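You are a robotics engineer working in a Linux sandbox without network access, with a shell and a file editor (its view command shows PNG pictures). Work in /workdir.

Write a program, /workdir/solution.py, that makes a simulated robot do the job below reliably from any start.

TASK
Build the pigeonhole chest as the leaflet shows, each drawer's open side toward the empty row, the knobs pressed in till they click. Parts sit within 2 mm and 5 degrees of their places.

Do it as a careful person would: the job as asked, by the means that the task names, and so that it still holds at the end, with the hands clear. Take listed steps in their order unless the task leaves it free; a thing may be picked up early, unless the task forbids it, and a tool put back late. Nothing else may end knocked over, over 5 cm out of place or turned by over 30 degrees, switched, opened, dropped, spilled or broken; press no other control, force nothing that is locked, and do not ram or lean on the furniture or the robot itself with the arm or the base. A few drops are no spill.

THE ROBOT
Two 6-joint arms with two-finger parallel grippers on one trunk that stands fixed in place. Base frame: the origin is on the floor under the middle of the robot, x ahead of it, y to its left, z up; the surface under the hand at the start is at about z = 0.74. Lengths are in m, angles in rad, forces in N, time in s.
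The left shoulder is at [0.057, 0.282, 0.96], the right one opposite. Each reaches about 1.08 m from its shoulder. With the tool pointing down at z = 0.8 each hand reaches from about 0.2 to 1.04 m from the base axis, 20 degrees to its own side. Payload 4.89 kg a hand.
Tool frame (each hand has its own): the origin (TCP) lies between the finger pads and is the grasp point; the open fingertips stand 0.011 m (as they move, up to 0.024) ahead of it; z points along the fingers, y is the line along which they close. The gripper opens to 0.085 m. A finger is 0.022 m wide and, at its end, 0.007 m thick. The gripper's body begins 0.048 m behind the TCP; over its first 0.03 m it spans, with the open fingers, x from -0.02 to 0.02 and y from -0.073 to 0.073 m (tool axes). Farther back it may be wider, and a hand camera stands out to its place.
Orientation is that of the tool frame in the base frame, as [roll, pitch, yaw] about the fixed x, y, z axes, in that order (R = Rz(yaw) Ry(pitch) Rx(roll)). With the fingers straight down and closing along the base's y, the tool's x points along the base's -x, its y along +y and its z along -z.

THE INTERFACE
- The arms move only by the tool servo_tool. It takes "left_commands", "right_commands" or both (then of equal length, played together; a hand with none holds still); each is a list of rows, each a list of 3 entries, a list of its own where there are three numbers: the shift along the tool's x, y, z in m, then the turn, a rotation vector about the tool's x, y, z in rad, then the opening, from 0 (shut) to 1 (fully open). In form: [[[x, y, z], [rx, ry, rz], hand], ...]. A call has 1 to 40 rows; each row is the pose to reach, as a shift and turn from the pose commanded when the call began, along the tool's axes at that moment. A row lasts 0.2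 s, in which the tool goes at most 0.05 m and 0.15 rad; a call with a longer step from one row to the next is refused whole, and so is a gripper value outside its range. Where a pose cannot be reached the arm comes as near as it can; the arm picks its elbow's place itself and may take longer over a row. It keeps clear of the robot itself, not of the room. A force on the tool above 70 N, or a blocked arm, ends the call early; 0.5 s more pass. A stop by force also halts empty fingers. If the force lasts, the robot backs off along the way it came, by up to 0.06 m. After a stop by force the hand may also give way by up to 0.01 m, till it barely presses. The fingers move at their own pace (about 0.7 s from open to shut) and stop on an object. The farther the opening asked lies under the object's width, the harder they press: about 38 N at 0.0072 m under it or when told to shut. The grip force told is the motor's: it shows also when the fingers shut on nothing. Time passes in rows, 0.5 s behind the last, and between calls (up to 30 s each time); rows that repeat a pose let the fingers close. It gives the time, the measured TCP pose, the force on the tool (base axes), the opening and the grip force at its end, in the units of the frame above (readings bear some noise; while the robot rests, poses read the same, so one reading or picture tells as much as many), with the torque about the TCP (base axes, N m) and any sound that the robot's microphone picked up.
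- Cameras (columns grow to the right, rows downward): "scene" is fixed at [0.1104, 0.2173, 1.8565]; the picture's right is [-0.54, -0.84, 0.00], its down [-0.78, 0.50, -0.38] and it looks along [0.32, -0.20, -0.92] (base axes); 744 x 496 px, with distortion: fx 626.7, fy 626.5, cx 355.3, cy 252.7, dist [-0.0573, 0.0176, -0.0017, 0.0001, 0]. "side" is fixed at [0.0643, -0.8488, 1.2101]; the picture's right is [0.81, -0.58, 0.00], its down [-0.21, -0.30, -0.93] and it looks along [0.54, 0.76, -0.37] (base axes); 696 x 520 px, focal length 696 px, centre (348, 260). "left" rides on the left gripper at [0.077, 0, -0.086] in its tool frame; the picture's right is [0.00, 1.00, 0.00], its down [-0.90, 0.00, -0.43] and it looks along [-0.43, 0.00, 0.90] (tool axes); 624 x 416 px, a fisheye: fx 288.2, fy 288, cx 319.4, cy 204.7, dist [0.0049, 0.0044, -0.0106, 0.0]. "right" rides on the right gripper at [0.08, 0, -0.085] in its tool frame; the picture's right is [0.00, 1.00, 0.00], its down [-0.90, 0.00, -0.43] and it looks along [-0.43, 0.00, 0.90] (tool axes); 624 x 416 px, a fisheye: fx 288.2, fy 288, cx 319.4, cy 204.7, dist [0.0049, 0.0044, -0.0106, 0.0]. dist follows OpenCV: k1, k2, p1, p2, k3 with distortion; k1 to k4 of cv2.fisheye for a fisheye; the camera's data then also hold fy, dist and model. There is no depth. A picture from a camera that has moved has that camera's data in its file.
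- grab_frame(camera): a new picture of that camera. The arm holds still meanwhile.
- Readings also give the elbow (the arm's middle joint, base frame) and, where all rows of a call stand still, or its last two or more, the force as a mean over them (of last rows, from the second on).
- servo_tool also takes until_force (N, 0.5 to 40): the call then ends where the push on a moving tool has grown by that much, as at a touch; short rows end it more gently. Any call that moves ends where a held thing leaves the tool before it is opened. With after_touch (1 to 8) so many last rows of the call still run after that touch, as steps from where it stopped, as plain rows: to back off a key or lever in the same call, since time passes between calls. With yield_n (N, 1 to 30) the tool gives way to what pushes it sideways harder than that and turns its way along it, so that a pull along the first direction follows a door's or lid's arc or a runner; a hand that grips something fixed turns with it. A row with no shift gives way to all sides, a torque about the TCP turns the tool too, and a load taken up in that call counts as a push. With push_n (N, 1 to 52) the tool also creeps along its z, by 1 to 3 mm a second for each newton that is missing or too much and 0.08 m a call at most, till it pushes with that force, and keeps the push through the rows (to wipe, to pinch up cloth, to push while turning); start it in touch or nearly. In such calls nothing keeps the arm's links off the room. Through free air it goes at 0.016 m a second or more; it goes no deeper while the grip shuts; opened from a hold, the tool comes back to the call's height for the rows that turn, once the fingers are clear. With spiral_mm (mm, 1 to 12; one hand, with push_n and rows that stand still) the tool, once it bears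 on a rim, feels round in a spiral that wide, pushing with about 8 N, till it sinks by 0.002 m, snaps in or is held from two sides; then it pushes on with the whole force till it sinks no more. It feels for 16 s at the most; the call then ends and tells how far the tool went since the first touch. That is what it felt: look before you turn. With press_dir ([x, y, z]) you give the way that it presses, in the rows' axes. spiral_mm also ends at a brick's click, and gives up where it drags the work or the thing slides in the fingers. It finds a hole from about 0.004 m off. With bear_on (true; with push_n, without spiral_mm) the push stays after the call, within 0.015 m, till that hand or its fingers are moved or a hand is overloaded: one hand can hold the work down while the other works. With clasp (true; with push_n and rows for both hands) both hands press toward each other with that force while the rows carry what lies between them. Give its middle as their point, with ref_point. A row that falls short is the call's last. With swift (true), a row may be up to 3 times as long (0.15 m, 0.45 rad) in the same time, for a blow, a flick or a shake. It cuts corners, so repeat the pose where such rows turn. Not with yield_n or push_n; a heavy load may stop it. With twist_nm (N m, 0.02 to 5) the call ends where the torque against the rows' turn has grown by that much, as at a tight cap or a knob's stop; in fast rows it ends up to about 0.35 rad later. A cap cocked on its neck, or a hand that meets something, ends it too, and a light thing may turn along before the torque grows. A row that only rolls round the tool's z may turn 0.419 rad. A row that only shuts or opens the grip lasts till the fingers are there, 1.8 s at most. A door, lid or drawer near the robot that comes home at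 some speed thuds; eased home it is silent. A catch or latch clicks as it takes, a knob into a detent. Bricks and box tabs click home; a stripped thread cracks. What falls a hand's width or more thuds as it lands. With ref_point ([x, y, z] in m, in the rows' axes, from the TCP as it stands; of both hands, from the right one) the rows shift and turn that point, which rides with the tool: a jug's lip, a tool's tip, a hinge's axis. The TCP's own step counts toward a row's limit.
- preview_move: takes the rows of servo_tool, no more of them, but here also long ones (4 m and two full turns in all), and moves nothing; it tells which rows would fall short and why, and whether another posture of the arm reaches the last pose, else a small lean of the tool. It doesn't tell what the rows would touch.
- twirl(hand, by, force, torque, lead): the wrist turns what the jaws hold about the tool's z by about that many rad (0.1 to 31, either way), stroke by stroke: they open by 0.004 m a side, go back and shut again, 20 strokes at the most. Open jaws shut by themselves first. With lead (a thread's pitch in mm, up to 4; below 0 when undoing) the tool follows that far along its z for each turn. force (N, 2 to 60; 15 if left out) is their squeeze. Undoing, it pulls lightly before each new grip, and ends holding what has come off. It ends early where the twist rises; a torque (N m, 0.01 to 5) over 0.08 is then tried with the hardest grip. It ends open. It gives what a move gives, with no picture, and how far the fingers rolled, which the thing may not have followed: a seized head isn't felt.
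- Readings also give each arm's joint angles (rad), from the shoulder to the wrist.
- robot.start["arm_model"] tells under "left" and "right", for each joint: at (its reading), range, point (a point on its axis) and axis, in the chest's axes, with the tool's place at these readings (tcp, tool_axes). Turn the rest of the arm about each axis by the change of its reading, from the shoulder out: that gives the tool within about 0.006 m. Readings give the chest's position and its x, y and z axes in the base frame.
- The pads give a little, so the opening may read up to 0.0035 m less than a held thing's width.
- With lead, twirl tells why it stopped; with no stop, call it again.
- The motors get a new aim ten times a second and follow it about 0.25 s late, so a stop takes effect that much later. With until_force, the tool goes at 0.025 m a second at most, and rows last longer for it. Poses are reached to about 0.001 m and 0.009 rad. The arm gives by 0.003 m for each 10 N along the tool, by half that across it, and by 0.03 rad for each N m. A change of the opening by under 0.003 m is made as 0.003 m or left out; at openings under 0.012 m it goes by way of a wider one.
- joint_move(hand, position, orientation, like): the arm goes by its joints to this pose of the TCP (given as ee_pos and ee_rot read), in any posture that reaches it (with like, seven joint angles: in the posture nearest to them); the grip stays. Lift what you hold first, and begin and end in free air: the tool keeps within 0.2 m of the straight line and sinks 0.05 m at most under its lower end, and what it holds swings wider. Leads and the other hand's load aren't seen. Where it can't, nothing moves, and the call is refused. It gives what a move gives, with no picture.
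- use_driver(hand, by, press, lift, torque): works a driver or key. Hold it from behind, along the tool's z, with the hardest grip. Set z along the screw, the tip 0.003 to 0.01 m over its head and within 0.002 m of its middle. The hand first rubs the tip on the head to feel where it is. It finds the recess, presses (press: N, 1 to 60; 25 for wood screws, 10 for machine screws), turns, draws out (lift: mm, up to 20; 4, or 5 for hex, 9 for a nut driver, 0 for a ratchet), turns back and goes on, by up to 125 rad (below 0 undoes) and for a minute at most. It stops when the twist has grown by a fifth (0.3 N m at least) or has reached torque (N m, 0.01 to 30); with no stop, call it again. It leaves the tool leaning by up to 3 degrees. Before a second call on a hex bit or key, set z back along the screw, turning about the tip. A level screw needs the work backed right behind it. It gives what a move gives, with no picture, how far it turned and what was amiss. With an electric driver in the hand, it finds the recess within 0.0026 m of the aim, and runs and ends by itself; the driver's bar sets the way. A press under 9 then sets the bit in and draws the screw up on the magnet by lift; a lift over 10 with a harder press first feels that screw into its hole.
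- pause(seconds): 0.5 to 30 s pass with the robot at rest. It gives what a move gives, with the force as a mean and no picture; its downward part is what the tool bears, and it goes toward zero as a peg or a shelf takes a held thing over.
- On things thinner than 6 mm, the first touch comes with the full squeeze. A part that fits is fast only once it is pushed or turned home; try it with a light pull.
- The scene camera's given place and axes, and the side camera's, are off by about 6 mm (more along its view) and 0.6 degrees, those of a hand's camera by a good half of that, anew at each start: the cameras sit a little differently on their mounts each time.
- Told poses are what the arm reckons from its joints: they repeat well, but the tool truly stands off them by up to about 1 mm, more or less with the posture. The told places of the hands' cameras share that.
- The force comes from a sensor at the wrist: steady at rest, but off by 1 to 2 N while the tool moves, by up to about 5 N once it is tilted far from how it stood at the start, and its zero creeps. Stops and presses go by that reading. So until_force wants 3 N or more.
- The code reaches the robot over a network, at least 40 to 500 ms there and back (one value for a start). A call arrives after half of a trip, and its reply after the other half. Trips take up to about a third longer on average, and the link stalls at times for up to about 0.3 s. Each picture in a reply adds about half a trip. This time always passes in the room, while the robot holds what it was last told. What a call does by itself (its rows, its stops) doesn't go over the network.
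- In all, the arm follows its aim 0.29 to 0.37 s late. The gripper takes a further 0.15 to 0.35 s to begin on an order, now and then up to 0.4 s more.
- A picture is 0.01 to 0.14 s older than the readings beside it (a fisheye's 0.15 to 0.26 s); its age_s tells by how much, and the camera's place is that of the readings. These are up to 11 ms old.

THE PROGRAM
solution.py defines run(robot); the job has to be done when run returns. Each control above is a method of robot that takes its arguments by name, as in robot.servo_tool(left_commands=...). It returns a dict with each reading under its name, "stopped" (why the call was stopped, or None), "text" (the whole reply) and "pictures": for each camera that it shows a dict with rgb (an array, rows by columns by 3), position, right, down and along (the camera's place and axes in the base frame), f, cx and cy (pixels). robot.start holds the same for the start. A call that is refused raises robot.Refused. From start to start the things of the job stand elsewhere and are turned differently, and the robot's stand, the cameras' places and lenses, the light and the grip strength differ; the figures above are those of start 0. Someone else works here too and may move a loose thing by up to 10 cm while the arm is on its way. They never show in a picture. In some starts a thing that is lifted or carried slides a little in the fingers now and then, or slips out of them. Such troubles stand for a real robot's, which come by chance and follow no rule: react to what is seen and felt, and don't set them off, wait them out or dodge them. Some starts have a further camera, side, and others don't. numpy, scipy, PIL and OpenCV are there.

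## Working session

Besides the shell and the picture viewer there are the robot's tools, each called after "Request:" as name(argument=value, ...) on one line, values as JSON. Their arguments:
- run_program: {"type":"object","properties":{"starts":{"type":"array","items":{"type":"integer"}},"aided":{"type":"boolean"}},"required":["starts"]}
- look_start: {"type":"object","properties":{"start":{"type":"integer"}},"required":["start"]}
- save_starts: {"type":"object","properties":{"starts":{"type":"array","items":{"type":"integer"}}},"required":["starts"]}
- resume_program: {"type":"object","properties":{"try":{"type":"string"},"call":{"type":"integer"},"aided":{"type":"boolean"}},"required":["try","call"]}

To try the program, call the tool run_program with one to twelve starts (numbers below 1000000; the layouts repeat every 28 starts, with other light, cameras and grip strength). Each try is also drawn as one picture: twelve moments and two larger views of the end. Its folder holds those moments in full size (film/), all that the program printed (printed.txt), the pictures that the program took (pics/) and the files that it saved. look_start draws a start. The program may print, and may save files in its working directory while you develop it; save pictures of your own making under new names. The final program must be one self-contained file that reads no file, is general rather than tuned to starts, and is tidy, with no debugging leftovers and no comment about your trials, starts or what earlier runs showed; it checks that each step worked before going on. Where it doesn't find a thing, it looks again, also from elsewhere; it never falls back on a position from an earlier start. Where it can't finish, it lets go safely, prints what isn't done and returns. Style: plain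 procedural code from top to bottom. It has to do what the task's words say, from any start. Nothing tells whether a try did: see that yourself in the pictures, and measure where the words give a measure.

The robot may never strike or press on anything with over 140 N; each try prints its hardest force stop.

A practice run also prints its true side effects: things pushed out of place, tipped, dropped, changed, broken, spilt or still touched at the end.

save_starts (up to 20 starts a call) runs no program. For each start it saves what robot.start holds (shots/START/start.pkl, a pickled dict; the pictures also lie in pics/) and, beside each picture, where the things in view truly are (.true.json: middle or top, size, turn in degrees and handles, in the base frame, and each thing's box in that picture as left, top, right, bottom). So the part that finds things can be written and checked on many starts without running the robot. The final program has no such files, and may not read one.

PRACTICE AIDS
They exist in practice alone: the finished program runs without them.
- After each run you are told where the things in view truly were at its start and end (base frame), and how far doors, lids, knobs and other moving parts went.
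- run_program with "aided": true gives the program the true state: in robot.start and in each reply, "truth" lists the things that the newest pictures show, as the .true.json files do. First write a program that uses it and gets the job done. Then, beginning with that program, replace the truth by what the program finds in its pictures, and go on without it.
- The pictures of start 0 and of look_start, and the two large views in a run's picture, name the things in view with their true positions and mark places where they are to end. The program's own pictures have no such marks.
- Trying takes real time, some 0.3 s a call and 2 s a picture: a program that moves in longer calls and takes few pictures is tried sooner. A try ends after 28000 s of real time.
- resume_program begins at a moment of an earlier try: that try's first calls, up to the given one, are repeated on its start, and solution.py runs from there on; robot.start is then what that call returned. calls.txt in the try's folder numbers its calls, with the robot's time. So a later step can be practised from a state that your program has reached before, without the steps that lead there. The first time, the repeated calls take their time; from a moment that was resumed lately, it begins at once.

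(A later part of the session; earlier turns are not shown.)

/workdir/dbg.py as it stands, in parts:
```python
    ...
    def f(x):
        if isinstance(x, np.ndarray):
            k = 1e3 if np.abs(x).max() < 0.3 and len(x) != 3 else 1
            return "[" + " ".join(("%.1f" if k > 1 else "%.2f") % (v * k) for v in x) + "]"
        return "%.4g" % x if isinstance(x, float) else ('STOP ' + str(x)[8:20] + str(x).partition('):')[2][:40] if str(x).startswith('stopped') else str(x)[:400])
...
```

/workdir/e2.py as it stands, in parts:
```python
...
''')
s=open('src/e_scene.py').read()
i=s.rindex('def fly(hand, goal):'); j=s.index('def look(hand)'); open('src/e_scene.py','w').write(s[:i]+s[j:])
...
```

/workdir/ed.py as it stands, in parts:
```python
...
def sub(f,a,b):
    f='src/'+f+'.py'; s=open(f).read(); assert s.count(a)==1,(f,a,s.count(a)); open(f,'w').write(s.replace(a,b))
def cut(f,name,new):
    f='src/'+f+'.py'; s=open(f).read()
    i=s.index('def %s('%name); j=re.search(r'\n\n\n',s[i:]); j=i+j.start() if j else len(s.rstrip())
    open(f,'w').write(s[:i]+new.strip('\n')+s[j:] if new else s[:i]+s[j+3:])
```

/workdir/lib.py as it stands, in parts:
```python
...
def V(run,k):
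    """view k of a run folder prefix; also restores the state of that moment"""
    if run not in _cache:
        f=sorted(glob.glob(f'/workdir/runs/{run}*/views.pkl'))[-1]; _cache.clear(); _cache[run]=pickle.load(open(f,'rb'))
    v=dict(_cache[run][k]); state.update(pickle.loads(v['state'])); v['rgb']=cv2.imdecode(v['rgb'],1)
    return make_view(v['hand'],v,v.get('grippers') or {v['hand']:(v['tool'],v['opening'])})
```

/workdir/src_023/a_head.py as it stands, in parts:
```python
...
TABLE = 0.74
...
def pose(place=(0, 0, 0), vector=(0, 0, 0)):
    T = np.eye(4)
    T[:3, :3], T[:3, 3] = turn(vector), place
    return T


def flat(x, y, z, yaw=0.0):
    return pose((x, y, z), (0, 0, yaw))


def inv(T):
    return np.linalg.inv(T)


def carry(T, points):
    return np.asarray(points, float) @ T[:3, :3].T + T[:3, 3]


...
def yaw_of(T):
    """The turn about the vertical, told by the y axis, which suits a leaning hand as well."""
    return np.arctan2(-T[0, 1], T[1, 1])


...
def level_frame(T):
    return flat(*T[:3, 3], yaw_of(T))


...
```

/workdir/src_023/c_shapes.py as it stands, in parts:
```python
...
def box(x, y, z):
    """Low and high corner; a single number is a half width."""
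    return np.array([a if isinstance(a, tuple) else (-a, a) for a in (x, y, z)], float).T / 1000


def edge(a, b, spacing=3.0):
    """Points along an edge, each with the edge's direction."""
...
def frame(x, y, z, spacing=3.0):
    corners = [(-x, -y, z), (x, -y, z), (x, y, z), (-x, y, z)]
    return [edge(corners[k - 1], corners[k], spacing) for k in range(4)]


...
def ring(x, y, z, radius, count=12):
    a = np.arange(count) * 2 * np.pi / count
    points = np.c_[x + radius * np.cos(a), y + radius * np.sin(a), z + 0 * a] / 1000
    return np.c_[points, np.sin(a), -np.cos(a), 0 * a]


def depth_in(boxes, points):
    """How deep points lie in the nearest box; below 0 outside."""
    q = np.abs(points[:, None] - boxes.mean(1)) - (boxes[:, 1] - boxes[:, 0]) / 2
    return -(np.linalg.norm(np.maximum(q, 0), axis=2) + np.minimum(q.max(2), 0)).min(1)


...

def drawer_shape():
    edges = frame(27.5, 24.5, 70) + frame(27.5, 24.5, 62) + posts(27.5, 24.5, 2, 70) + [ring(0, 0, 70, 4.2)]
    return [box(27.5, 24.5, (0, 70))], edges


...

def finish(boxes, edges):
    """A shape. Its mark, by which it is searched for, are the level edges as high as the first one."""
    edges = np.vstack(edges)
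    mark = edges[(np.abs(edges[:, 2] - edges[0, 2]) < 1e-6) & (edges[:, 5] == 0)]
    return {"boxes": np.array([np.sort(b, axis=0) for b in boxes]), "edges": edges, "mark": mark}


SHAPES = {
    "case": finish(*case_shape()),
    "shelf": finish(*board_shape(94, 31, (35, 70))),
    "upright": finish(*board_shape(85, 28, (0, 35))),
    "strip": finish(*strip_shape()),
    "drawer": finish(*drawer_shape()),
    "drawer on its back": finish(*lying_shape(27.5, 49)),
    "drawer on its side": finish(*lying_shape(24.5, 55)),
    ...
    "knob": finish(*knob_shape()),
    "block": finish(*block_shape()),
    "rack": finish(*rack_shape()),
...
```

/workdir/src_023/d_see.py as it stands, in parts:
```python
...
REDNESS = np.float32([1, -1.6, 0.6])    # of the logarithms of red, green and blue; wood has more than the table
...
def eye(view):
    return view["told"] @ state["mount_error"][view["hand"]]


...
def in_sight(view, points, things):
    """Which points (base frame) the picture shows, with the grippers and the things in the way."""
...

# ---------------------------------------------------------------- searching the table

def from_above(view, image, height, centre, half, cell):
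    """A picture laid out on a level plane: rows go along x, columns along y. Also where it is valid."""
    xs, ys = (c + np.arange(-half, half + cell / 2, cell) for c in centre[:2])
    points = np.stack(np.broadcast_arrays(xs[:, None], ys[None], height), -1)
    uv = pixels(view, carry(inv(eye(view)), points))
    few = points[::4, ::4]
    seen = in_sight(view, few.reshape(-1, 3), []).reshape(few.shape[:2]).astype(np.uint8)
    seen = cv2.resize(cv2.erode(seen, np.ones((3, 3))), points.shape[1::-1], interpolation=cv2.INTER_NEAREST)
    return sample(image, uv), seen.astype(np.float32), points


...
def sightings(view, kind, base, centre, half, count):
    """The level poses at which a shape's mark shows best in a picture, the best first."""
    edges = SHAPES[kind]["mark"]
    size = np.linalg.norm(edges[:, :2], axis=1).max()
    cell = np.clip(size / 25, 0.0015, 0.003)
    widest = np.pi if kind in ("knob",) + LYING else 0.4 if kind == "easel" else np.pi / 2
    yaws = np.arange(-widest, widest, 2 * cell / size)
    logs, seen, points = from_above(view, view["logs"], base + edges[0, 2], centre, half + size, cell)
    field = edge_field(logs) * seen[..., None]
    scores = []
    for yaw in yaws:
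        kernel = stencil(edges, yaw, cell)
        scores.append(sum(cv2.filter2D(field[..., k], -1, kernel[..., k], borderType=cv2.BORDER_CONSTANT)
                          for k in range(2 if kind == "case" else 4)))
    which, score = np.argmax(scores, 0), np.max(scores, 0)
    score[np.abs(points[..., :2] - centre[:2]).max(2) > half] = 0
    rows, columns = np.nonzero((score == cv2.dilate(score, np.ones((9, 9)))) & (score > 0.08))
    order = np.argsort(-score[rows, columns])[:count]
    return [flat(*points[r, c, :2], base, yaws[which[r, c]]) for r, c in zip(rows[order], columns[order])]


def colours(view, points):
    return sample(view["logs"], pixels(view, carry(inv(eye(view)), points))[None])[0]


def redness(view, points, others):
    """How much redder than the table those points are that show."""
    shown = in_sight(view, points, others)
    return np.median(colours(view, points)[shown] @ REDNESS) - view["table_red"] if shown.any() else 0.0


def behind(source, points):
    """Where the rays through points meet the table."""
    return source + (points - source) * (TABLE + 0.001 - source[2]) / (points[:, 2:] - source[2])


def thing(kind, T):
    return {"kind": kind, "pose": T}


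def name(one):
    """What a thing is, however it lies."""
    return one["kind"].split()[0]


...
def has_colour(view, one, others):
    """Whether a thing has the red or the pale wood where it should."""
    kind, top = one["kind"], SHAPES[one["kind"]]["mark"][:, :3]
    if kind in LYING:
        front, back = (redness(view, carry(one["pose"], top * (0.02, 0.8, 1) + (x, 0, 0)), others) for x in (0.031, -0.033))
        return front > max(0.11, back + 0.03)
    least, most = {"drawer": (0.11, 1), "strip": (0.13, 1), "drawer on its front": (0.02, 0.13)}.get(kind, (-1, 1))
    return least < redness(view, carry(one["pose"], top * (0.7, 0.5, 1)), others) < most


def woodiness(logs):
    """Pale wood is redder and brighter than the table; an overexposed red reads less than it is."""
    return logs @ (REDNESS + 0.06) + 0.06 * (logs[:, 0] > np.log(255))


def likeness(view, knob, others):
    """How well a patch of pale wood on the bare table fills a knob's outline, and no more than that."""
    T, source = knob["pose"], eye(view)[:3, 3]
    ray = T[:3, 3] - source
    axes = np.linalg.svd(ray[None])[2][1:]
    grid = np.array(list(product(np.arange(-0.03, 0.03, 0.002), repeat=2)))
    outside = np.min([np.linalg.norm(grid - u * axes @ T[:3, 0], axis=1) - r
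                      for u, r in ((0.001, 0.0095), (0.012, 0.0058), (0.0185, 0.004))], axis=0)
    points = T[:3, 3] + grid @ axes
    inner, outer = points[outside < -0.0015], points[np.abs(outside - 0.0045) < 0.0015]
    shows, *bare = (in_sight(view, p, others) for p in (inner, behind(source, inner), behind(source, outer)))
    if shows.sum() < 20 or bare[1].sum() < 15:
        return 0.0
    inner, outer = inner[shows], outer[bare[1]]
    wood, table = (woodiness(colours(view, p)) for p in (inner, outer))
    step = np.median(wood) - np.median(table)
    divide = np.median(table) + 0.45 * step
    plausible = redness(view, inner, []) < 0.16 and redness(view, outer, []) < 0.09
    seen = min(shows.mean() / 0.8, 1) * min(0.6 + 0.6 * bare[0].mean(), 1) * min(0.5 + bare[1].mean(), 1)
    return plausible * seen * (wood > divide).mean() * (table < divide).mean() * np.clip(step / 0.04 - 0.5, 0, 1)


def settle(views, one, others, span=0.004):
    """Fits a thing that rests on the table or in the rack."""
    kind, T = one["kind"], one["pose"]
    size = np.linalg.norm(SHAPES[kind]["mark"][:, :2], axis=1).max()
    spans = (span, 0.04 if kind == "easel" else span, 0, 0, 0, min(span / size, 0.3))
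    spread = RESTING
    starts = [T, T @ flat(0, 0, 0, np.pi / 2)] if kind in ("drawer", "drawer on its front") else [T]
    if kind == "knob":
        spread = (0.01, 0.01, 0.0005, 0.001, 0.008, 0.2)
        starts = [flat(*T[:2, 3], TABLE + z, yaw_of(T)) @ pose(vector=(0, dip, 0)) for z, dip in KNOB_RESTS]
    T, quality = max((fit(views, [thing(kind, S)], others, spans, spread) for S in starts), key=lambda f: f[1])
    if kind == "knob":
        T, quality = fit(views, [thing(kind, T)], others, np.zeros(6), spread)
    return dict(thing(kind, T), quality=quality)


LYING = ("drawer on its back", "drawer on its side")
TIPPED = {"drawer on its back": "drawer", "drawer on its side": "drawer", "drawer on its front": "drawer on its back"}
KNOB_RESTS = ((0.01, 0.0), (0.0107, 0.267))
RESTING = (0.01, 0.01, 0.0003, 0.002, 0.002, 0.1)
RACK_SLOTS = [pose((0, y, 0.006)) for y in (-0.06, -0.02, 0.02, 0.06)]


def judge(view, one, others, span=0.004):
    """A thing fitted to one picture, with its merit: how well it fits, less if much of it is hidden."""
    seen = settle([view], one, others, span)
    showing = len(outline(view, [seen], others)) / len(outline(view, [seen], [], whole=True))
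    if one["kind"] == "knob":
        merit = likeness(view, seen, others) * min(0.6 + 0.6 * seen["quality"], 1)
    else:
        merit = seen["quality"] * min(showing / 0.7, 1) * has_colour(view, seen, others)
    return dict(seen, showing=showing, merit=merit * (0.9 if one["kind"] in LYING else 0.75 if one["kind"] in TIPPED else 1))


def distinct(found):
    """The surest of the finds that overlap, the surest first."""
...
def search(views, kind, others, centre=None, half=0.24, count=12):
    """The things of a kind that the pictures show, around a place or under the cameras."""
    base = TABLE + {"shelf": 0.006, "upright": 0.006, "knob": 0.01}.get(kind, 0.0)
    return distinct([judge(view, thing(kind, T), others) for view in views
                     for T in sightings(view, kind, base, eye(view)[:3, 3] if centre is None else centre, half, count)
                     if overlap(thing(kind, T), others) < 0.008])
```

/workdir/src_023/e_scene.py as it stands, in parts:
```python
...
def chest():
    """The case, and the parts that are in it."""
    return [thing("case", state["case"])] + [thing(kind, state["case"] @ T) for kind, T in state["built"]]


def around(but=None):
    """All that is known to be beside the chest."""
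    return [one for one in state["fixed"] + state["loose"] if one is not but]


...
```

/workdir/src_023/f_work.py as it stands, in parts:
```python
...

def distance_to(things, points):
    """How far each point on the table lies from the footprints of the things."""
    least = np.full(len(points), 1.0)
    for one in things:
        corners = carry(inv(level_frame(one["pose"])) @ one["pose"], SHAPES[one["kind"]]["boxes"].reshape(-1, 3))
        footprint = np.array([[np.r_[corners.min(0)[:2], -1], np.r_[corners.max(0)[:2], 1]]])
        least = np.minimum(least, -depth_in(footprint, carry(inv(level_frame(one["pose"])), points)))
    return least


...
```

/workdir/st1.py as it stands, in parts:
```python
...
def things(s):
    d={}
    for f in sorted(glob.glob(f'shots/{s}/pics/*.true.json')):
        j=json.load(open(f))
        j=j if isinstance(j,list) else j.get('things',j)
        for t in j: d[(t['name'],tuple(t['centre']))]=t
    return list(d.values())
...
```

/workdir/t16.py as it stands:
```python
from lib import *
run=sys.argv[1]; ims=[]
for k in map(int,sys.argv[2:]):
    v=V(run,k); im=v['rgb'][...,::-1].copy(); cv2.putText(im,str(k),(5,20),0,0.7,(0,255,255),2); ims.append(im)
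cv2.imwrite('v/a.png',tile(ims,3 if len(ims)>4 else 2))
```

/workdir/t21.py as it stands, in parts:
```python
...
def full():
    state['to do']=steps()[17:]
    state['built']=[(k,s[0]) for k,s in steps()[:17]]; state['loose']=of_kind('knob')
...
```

View /workdir/v/a.png

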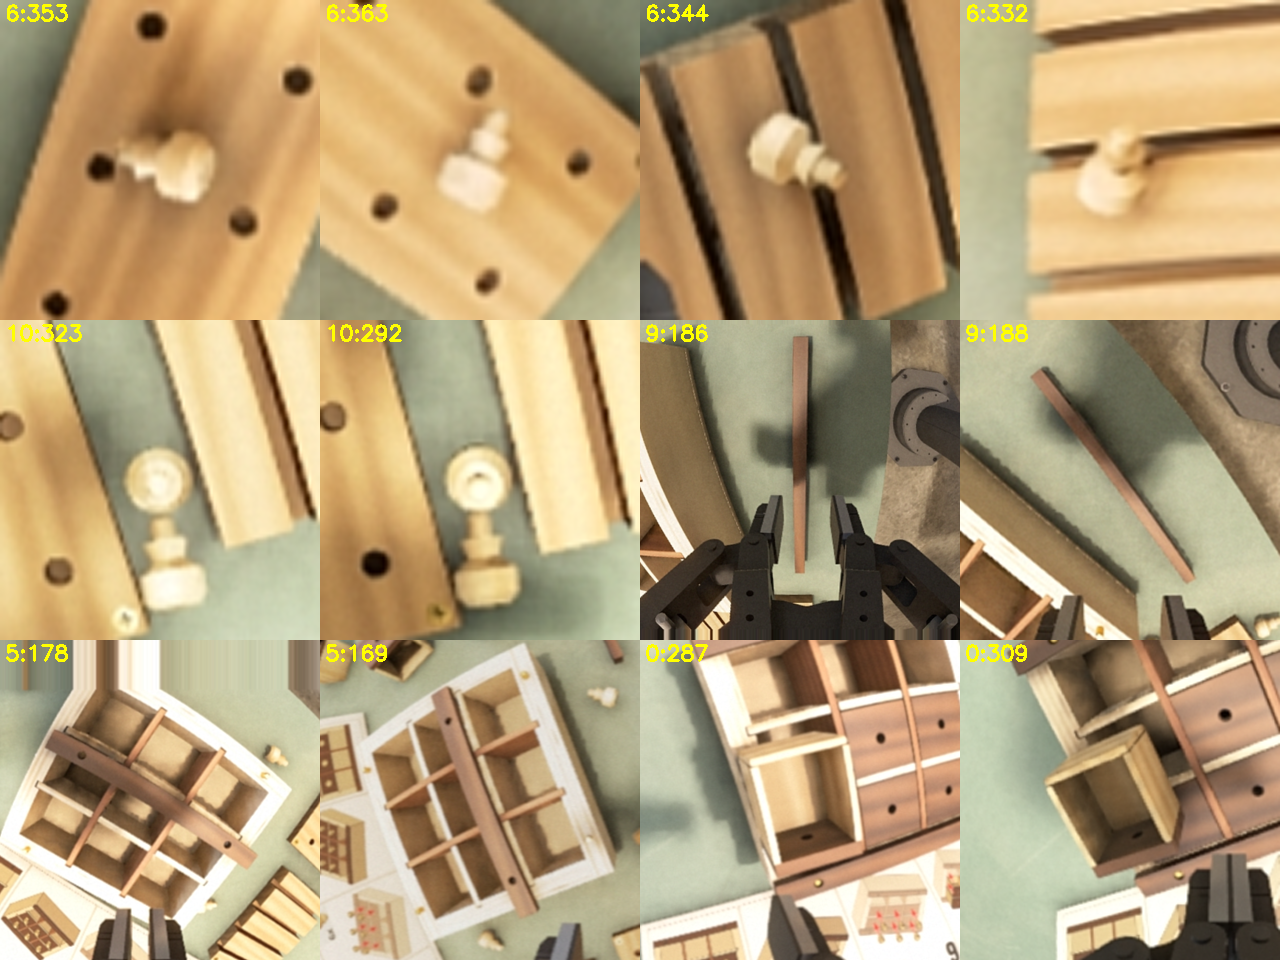

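```bash
cd /workdir && cat rs.py && python - <<'E'
from ed import *
# shapes
sub('c_shapes','''def drawer_shape():''','''def edgewise_shape():
    """A strip that stands on its edge."""
    return [box(108, 5, (0, 18))], frame(108, 5, 18) + frame(108, 5, 0, 6.0)


def drawer_shape():''')
sub('c_shapes','''def finish(boxes''','''def headstand_shape():
    """A knob that stands on its head."""
    rims = [ring(0, 0, z, radius, 4 * radius) for z, radius in ((11, 10), (22, 7), (29, 4))]
    return [box(7, 7, (0, 11)), box(4.9, 4.9, (11, 22)), box(2.8, 2.8, (22, 29))], rims


def finish(boxes''')
sub('c_shapes','''    "drawer": finish(*drawer_shape()),
''','''    "strip on its edge": finish(*edgewise_shape()),
    "drawer": finish(*drawer_shape()),
''')
sub('c_shapes','''    "block": finish''','''    "knob on its head": finish(*headstand_shape()),
    "block": finish''')
# seeing
sub('d_see','''# ---------------------------------------------------------------- searching the table
''','''# ---------------------------------------------------------------- searching the table

LYING = ("drawer on its back", "drawer on its side")
TIPPED = {"drawer on its back": "drawer", "drawer on its side": "drawer", "drawer on its front": "drawer on its back"}
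STANDING = ("strip on its edge", "knob on its head")
SEAT = {"shelf": 0.006, "upright": 0.006, "knob": 0.01}    # how high a part's origin lies over what it rests on
TOPS = {"case": TABLE + 0.076, "rack": TABLE + 0.025, "block": TABLE + 0.014}
KNOB_RESTS = ((0.01, 0.0), (0.0107, 0.267))    # height and dip
RESTING = (0.01, 0.01, 0.0003, 0.002, 0.002, 0.1)
RACK_SLOTS = [pose((0, y, 0.006)) for y in (-0.06, -0.02, 0.02, 0.06)]

''')
sub('d_see','''LYING = ("drawer on its back", "drawer on its side")
TIPPED = {"drawer on its back": "drawer", "drawer on its side": "drawer", "drawer on its front": "drawer on its back"}
KNOB_RESTS = ((0.01, 0.0), (0.0107, 0.267))
RESTING = (0.01, 0.01, 0.0003, 0.002, 0.002, 0.1)
RACK_SLOTS = [pose((0, y, 0.006)) for y in (-0.06, -0.02, 0.02, 0.06)]


def judge''','def judge')
sub('d_see','''    widest = np.pi if kind in ("knob",) + LYING else 0.4 if kind == "easel" else np.pi / 2
''','''    widest = np.pi if kind in ("knob",) + LYING else {"easel": 0.4, "knob on its head": 0.1}.get(kind, np.pi / 2)
''')
sub('d_see','''for k in range(2 if kind == "case" else 4)))''','''for k in range(2 if kind == "case" or base > TABLE + 0.012 else 4)))''')
cut('d_see','behind','''def behind(source, points, surface):
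    """Where the rays through points meet a level surface."""
    return source + (points - source) * (surface + 0.001 - source[2]) / (points[:, 2:] - source[2])''')
cut('e_scene' if 'def distance_to' in open('src/e_scene.py').read() else 'f_work','distance_to','')
cut('d_see','overlap','''def support(one):
    """The height of the surface that a part rests on: the table, or a thing that it has fallen onto."""
    return min(TABLE, *TOPS.values(), key=lambda z: abs(z + SEAT.get(one["kind"], 0) - one["pose"][2, 3]))


def distance_to(things, points):
    """How far each point lies from the footprints of the things."""
    least = np.full(len(points), 1.0)
    for one in things:
        corners = carry(inv(level_frame(one["pose"])) @ one["pose"], SHAPES[one["kind"]]["boxes"].reshape(-1, 3))
        footprint = np.array([[np.r_[corners.min(0)[:2], -1], np.r_[corners.max(0)[:2], 1]]])
        least = np.minimum(least, -depth_in(footprint, carry(inv(level_frame(one["pose"])), points)))
    return least


def overlap(one, others):
    """How far the middle line of a thing reaches into the others."""
    ends = SHAPES[one["kind"]]["boxes"][:, :, 0]
    points = carry(one["pose"], np.outer(np.linspace(ends.min(), ends.max(), 9), (1, 0, 0)))
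    tops = [carry(other["pose"], SHAPES[other["kind"]]["edges"][:, :3])[:, 2].max() for other in others]
    return -distance_to([other for other, top in zip(others, tops) if top > support(one) + 0.003], points).min()''')
sub('d_see','''    least, most = {"drawer": (0.11, 1), "strip": (0.13, 1), "drawer on its front": (0.02, 0.13)}.get(kind, (-1, 1))
''','''    least, most = {"drawer": (0.11, 1), "strip": (0.13, 1), "strip on its edge": (0.13, 1),
                   "drawer on its front": (0.02, 0.13), "knob on its head": (0.0, 0.16)}.get(kind, (-1, 1))
''')
cut('d_see','likeness','''def likeness(view, knob, others):
    """How well a patch of pale wood on a bare surface fills a knob's outline, and no more than that."""
    T, source, surface = knob["pose"], eye(view)[:3, 3], support(knob)
    ray = T[:3, 3] - source
    axes = np.linalg.svd(ray[None])[2][1:]
    grid = np.array(list(product(np.arange(-0.03, 0.03, 0.002), repeat=2)))
    outside = np.min([np.linalg.norm(grid - u * axes @ T[:3, 0], axis=1) - r
                      for u, r in ((0.001, 0.0095), (0.012, 0.0058), (0.0185, 0.004))], axis=0)
    points = T[:3, 3] + grid @ axes
    inner, outer = points[outside < -0.0015], points[np.abs(outside - 0.0045) < 0.0015]
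    shows = in_sight(view, inner, others)
    bare = [in_sight(view, behind(source, p, surface), others) for p in (inner, outer)]
    if shows.sum() < 20 or bare[1].sum() < 15:
        return 0.0
    inner, outer = inner[shows], outer[bare[1]]
    wood, ground = (pallor(colours(view, p), surface) for p in (inner, outer))
    step = np.median(wood) - np.median(ground)
    divide = np.median(ground) + 0.45 * step
    plausible = redness(view, inner, []) < 0.16 and (surface > TABLE or redness(view, outer, []) < 0.09)
    seen = min(shows.mean() / 0.8, 1) * min(0.6 + 0.6 * bare[0].mean(), 1) * min(0.5 + bare[1].mean(), 1)
    return plausible * seen * (wood > divide).mean() * (ground < divide).mean() * np.clip(step / 0.04 - 0.5, 0, 1)''')
cut('d_see','woodiness','''def pallor(logs, surface):
    """What sets pale wood apart: from the table more red, which may be overexposed; from other wood more blue."""
    return logs @ (REDNESS + 0.06) + 0.06 * (logs[:, 0] > np.log(255)) if surface == TABLE else logs[:, 2] / 4''')
sub('d_see','''"""Fits a thing that rests on the table or in the rack."""''','''"""Fits a thing that is at rest."""''')
sub('d_see','''starts = [flat(*T[:2, 3], TABLE + z, yaw_of(T))''','''starts = [flat(*T[:2, 3], support(one) + z, yaw_of(T))''')
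cut('d_see','search','''def search(views, kind, others, centre=None, half=0.24, count=12, surface=TABLE):
    """The things of a kind that the pictures show on a surface, around a place or under the cameras."""
    base = surface + SEAT.get(kind, 0)
    return distinct([judge(view, thing(kind, T), others) for view in views
                     for T in sightings(view, kind, base, eye(view)[:3, 3] if centre is None else centre, half, count)
                     if overlap(thing(kind, T), others) < 0.008])''')
E
cat > t35.py <<'E'
from lib import *
import lib
def show(fs): return ' '.join('%.2f/q%.2f%s(%.0f,%.0f,%.0f)'%(f['merit'],f['quality'],f['kind'].partition('its')[2],*1000*f['pose'][:3,3]) for f in fs[:4])
def top(run,k,kind,base):
    v=V(run,k); b=[o for o in chest()+around() if o['kind']==base][0]
    others=chest()+[o for o in around() if name(o)!=kind]; t=time.time()
    fs=[f for sh in SHAPES if sh.startswith(kind) for f in search([v],sh,others,b['pose'][:3,3],0.11,8,TOPS[base])]
    print(run,k,kind,base,'%.1fs'%(time.time()-t),show(sorted(fs,key=lambda f:-f['merit'])))
def tab(run,k,kind):
    v=V(run,k); others=chest()+[o for o in around() if name(o)!=kind]
    for sh in SHAPES:
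        if sh.startswith(kind): print(run,k,sh,show(search([v],sh,others,count=25 if sh=='knob' else 6)))
if __name__=='__main__':
    for k in (353,363): top('024_start6',k,'knob','block')
    for k in (344,332): top('024_start6',k,'knob','rack'); top('024_start6',k,'knob','case')
    for k in (178,169): top('024_start5',k,'strip','case')
    for k in (287,309,319): top('024_start0',k,'drawer','case')
    for k in (323,292): tab('024_start10',k,'knob')
    for k in (186,188): tab('024_start9',k,'strip')
E
python t35.py
```

```text
"""python rs.py RUN VIEW scenario.py : builds solution.py that resumes from that view"""
import sys,pickle,glob,os
run,k,sc=sys.argv[1],int(sys.argv[2]),sys.argv[3]
d=sorted(glob.glob(f'runs/{run}*/views.pkl'))[-1]
v=pickle.load(open(d,'rb'))[k]
calls=[l.split()[0] for l in open(os.path.dirname(d)+'/calls.txt') if 'grab_frame' in l]
open('_res.py','w').write('''
_STATE=%r
def build():
    robot=state["robot"]
    state.update(_pk.loads(_STATE)); state.setdefault("failed",[]); state["robot"]=robot
    scenario()
    while state["to do"]:
        if len(state["to do"]) == NUMBER["knob"]:
            if globals().get("STOP_AT_KNOBS"): return
            take_stock(overview("right") + overview("left"), ["knob"])
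        fit_part(state["to do"][0][0])
        state["to do"].pop(0)
def run(robot):
    state.update(robot=robot, read=robot.pause(seconds=0.5), heard="")
    try:
        try:
            build(); note("DONE")
        except (GiveUp, robot.Refused) as reason:
            note("GIVEUP", reason); free_hands()
        for hand in HANDS: fly(hand, PARK[hand])
    except Exception:
        note("CRASH"); _tb.print_exc(file=_log); _log.flush(); print("CRASH")
    finally:
        _pk.dump(_views, open("views.pkl", "wb"))
''' % v['state'] + open(sc).read())
os.system('sh mk.sh _res.py'); print('call',calls[k])
024_start6 353 knob block 0.5s 0.87/q0.84(462,283,764) 0.45/q0.45 head(462,282,754)
024_start6 363 knob block 0.6s 0.81/q0.52(461,284,764)
024_start6 344 knob rack 0.7s 0.92/q0.80(652,248,775) 0.42/q0.21(552,220,775) 0.42/q0.18(591,221,775)
024_start6 344 knob case 0.5s 0.54/q0.33(516,100,825) 0.47/q0.04(649,100,827)
024_start6 332 knob rack 0.6s 0.56/q0.52(654,246,775) 0.42/q0.22(656,318,775) 0.41/q0.20(618,318,775) 0.40/q0.18(592,317,775)
024_start6 332 knob case 0.5s 0.53/q0.32(651,103,826)
024_start5 178 strip case 0.8s 0.67/q0.67(551,64,816)
024_start5 169 strip case 0.8s 0.89/q0.89(551,65,816) 0.57/q0.57 edge(551,70,816)
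024_start0 287 drawer case 1.9s 0.53/q0.59 back(613,-19,816) 0.47/q0.52 side(609,-23,816) 0.42/q0.42(550,-28,816) 0.38/q0.38(585,-28,816)
024_start0 309 drawer case 1.8s 0.53/q0.59 back(614,-19,816) 0.47/q0.47(584,113,816) 0.37/q0.37(551,112,816) 0.37/q0.37(604,-5,816)
024_start0 319 drawer case 1.7s 0.51/q0.57 back(612,-20,816) 0.48/q0.48(538,102,816) 0.43/q0.43(587,103,816)
024_start10 323 knob 0.79/q0.55(616,305,750)
024_start10 323 knob on its head 0.71/q0.71 head(622,339,740)
024_start10 292 knob 0.70/q0.65(616,305,750)
024_start10 292 knob on its head 0.65/q0.65 head(622,339,740)
024_start9 186 strip 0.48/q0.48(320,-77,740) 0.40/q0.40(525,-75,740)
024_start9 186 strip on its edge 0.92/q0.92 edge(520,-84,740) 0.53/q0.53 edge(332,-78,740)
024_start9 188 strip 
024_start9 188 strip on its edge 0.74/q0.74 edge(520,-84,740)
```

```bash
cd /workdir && grep -h "find case" runs/024_start1/log.txt | cut -c1-80 | tail -12; grep -h "find case" runs/02[1-4]_start*/log.txt | awk '{printf "%.1f\n",$5}' | sort -n | uniq -c | tr '\n' ' '; python t16.py 024_start1 135 137 138 139
```

```text
 415 v49 find case 0.775 [0.2 -0.5 -0.1 1.0 3.5 -0.5]
 615 v68 find case 0.6761 [-1.5 -1.0 0.1 1.2 0.2 -2.4]
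 679 v73 find case 0.6708 [-0.2 -0.0 -0.1 1.0 -0.2 0.1]
 790 v85 find case 0.5923 [0.4 0.4 -0.3 3.9 0.2 -2.6]
 851 v90 find case 0.6096 [-0.1 0.2 -0.4 3.8 0.3 0.4]
 922 v95 find case 0.6173 [-0.2 -0.4 -0.2 3.7 0.3 0.3]
1038 v107 find case 0.6182 [-0.0 0.4 -0.2 4.4 0.4 -0.2]
1104 v111 find case 0.615 [0.1 -0.1 -0.1 4.5 0.0 -0.4]
1207 v118 find case 0.6122 [0.2 -0.2 -0.2 4.1 0.0 0.6]
1320 v130 find case 0.6081 [-0.3 0.4 -0.4 4.0 0.3 0.2]
1419 v137 find case 0.6082 [0.2 -0.2 -0.2 4.2 0.6 -0.8]
     16 0.5     120 0.6      83 0.7      40 0.8 
```

View /workdir/v/a.png

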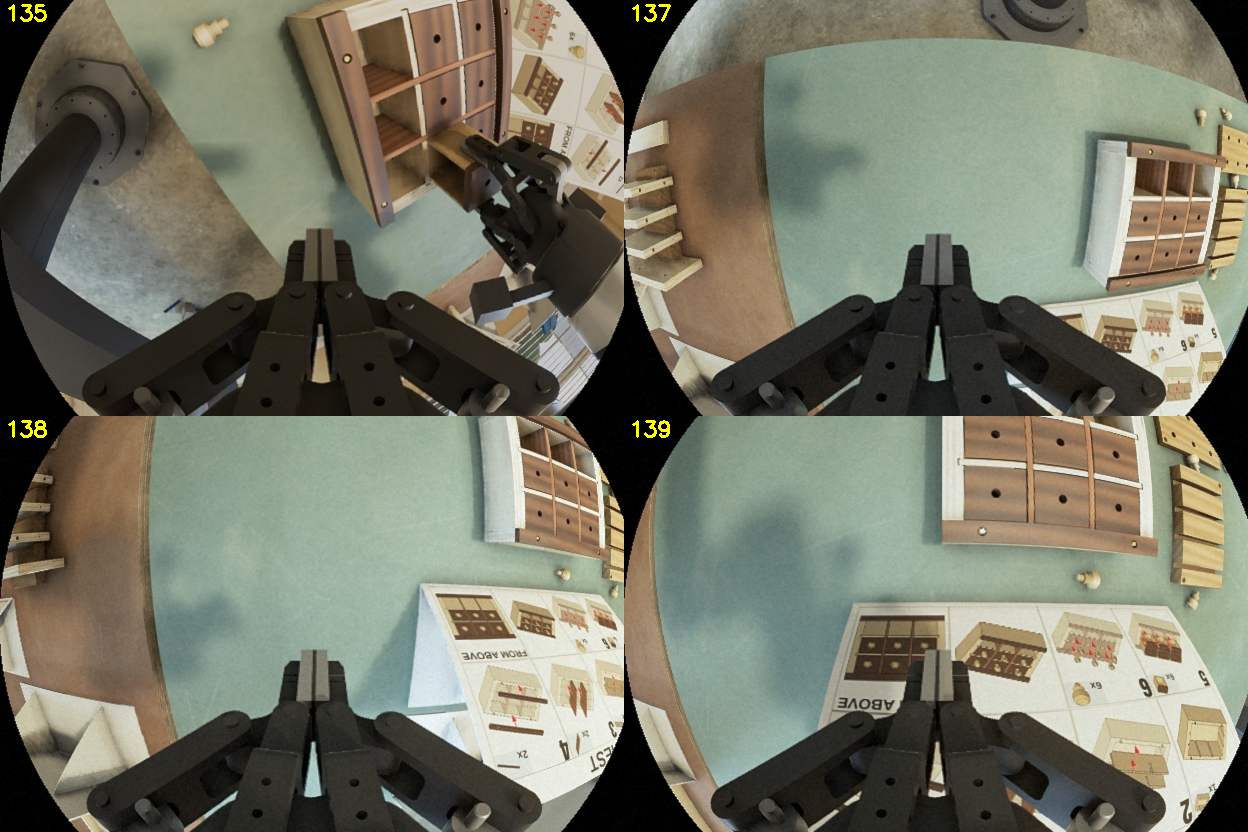

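```bash
cd /workdir && ls && wc -l src/*.py && diff -r src_023 src | head -400
```

```text
__pycache__
_res.py
ba.py
ba2.py
ba3.py
cal
cal.pkl
col.py
crop.py
dbg.py
dev.py
drop.py
ds
ds.py
e1.py
e2.py
ed.py
exp1.py
exp2.py
exp3.py
final.py
kin.py
ld.py
lg.sh
lib.py
mk.sh
mkfinal.py
o1.txt
o2.txt
pics
rs.py
runs
sc_click.py
sc_pull.py
sc_topple.py
shots
solution.py
src
src_015
src_016b
src_021
src_023
st1.py
start0
t1.py
t10.py
t11.py
t12.py
t13.py
t14.py
t15.py
t16.py
t17.py
t18.py
t19.py
t2.py
t20.py
t21.py
t22.py
t23.py
t24.py
t25.py
t26.py
t27.py
t28.py
t29.py
t3.py
t30.py
t31.py
t32.py
t33.py
t34.py
t35.py
t4.py
t5.py
t6.py
t7.py
t8.py
t9.py
v
   90 src/a_head.py
  149 src/b_move.py
  160 src/c_shapes.py
  384 src/d_see.py
  344 src/e_scene.py
  251 src/f_work.py
  285 src/g_fit.py
 1663 total
diff -r src_023/c_shapes.py src/c_shapes.py
70a71,75
> def edgewise_shape():
>     """A strip that stands on its edge."""
>     return [box(108, 5, (0, 18))], frame(108, 5, 18) + frame(108, 5, 0, 6.0)
> 
> 
113a119,124
> def headstand_shape():
>     """A knob that stands on its head."""
>     rims = [ring(0, 0, z, radius, 4 * radius) for z, radius in ((11, 10), (22, 7), (29, 4))]
>     return [box(7, 7, (0, 11)), box(4.9, 4.9, (11, 22)), box(2.8, 2.8, (22, 29))], rims
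> 
> 
125a137
>     "strip on its edge": finish(*edgewise_shape()),
130a143
>     "knob on its head": finish(*headstand_shape()),
diff -r src_023/d_see.py src/d_see.py
194a195,204
> LYING = ("drawer on its back", "drawer on its side")
> TIPPED = {"drawer on its back": "drawer", "drawer on its side": "drawer", "drawer on its front": "drawer on its back"}
> STANDING = ("strip on its edge", "knob on its head")
> SEAT = {"shelf": 0.006, "upright": 0.006, "knob": 0.01}    # how high a part's origin lies over what it rests on
> TOPS = {"case": TABLE + 0.076, "rack": TABLE + 0.025, "block": TABLE + 0.014}
> KNOB_RESTS = ((0.01, 0.0), (0.0107, 0.267))    # height and dip
> RESTING = (0.01, 0.01, 0.0003, 0.002, 0.002, 0.1)
> RACK_SLOTS = [pose((0, y, 0.006)) for y in (-0.06, -0.02, 0.02, 0.06)]
> 
> 
231c241
<     widest = np.pi if kind in ("knob",) + LYING else 0.4 if kind == "easel" else np.pi / 2
---
>     widest = np.pi if kind in ("knob",) + LYING else {"easel": 0.4, "knob on its head": 0.1}.get(kind, np.pi / 2)
239c249
<                           for k in range(2 if kind == "case" else 4)))
---
>                           for k in range(2 if kind == "case" or base > TABLE + 0.012 else 4)))
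257,259c267,269
< def behind(source, points):
<     """Where the rays through points meet the table."""
<     return source + (points - source) * (TABLE + 0.001 - source[2]) / (points[:, 2:] - source[2])
---
> def behind(source, points, surface):
>     """Where the rays through points meet a level surface."""
>     return source + (points - source) * (surface + 0.001 - source[2]) / (points[:, 2:] - source[2])
270a281,295
> def support(one):
>     """The height of the surface that a part rests on: the table, or a thing that it has fallen onto."""
>     return min(TABLE, *TOPS.values(), key=lambda z: abs(z + SEAT.get(one["kind"], 0) - one["pose"][2, 3]))
> 
> 
> def distance_to(things, points):
>     """How far each point lies from the footprints of the things."""
>     least = np.full(len(points), 1.0)
>     for one in things:
>         corners = carry(inv(level_frame(one["pose"])) @ one["pose"], SHAPES[one["kind"]]["boxes"].reshape(-1, 3))
>         footprint = np.array([[np.r_[corners.min(0)[:2], -1], np.r_[corners.max(0)[:2], 1]]])
>         least = np.minimum(least, -depth_in(footprint, carry(inv(level_frame(one["pose"])), points)))
>     return least
> 
> 
272c297
<     """How far the middle line of a thing reaches into the footprints of the others."""
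---
>     """How far the middle line of a thing reaches into the others."""
275,280c300,301
<     depths = [-1.0]
<     for other in others:
<         corners = SHAPES[other["kind"]]["boxes"].reshape(-1, 3)
<         footprint = np.array([[np.r_[corners.min(0)[:2], -1], np.r_[corners.max(0)[:2], 1]]])
<         depths.append(depth_in(footprint, carry(inv(other["pose"]), points)).max())
<     return max(depths)
---
>     tops = [carry(other["pose"], SHAPES[other["kind"]]["edges"][:, :3])[:, 2].max() for other in others]
>     return -distance_to([other for other, top in zip(others, tops) if top > support(one) + 0.003], points).min()
289c310,311
<     least, most = {"drawer": (0.11, 1), "strip": (0.13, 1), "drawer on its front": (0.02, 0.13)}.get(kind, (-1, 1))
---
>     least, most = {"drawer": (0.11, 1), "strip": (0.13, 1), "strip on its edge": (0.13, 1),
>                    "drawer on its front": (0.02, 0.13), "knob on its head": (0.0, 0.16)}.get(kind, (-1, 1))
293,295c315,317
< def woodiness(logs):
<     """Pale wood is redder and brighter than the table; an overexposed red reads less than it is."""
<     return logs @ (REDNESS + 0.06) + 0.06 * (logs[:, 0] > np.log(255))
---
> def pallor(logs, surface):
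>     """What sets pale wood apart: from the table more red, which may be overexposed; from other wood more blue."""
>     return logs @ (REDNESS + 0.06) + 0.06 * (logs[:, 0] > np.log(255)) if surface == TABLE else logs[:, 2] / 4
299,300c321,322
<     """How well a patch of pale wood on the bare table fills a knob's outline, and no more than that."""
<     T, source = knob["pose"], eye(view)[:3, 3]
---
>     """How well a patch of pale wood on a bare surface fills a knob's outline, and no more than that."""
>     T, source, surface = knob["pose"], eye(view)[:3, 3], support(knob)
308c330,331
<     shows, *bare = (in_sight(view, p, others) for p in (inner, behind(source, inner), behind(source, outer)))
---
>     shows = in_sight(view, inner, others)
>     bare = [in_sight(view, behind(source, p, surface), others) for p in (inner, outer)]
312,315c335,338
<     wood, table = (woodiness(colours(view, p)) for p in (inner, outer))
<     step = np.median(wood) - np.median(table)
<     divide = np.median(table) + 0.45 * step
<     plausible = redness(view, inner, []) < 0.16 and redness(view, outer, []) < 0.09
---
>     wood, ground = (pallor(colours(view, p), surface) for p in (inner, outer))
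>     step = np.median(wood) - np.median(ground)
>     divide = np.median(ground) + 0.45 * step
>     plausible = redness(view, inner, []) < 0.16 and (surface > TABLE or redness(view, outer, []) < 0.09)
317c340
<     return plausible * seen * (wood > divide).mean() * (table < divide).mean() * np.clip(step / 0.04 - 0.5, 0, 1)
---
>     return plausible * seen * (wood > divide).mean() * (ground < divide).mean() * np.clip(step / 0.04 - 0.5, 0, 1)
321c344
<     """Fits a thing that rests on the table or in the rack."""
---
>     """Fits a thing that is at rest."""
329c352
<         starts = [flat(*T[:2, 3], TABLE + z, yaw_of(T)) @ pose(vector=(0, dip, 0)) for z, dip in KNOB_RESTS]
---
>         starts = [flat(*T[:2, 3], support(one) + z, yaw_of(T)) @ pose(vector=(0, dip, 0)) for z, dip in KNOB_RESTS]
336,342d358
< LYING = ("drawer on its back", "drawer on its side")
< TIPPED = {"drawer on its back": "drawer", "drawer on its side": "drawer", "drawer on its front": "drawer on its back"}
< KNOB_RESTS = ((0.01, 0.0), (0.0107, 0.267))
< RESTING = (0.01, 0.01, 0.0003, 0.002, 0.002, 0.1)
< RACK_SLOTS = [pose((0, y, 0.006)) for y in (-0.06, -0.02, 0.02, 0.06)]
< 
< 
363,365c379,381
< def search(views, kind, others, centre=None, half=0.24, count=12):
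<     """The things of a kind that the pictures show, around a place or under the cameras."""
<     base = TABLE + {"shelf": 0.006, "upright": 0.006, "knob": 0.01}.get(kind, 0.0)
---
> def search(views, kind, others, centre=None, half=0.24, count=12, surface=TABLE):
>     """The things of a kind that the pictures show on a surface, around a place or under the cameras."""
>     base = surface + SEAT.get(kind, 0)
diff -r src_023/f_work.py src/f_work.py
100,109d99
< def distance_to(things, points):
<     """How far each point on the table lies from the footprints of the things."""
<     least = np.full(len(points), 1.0)
<     for one in things:
<         corners = carry(inv(level_frame(one["pose"])) @ one["pose"], SHAPES[one["kind"]]["boxes"].reshape(-1, 3))
<         footprint = np.array([[np.r_[corners.min(0)[:2], -1], np.r_[corners.max(0)[:2], 1]]])
<         least = np.minimum(least, -depth_in(footprint, carry(inv(level_frame(one["pose"])), points)))
<     return least
< 
< 
```

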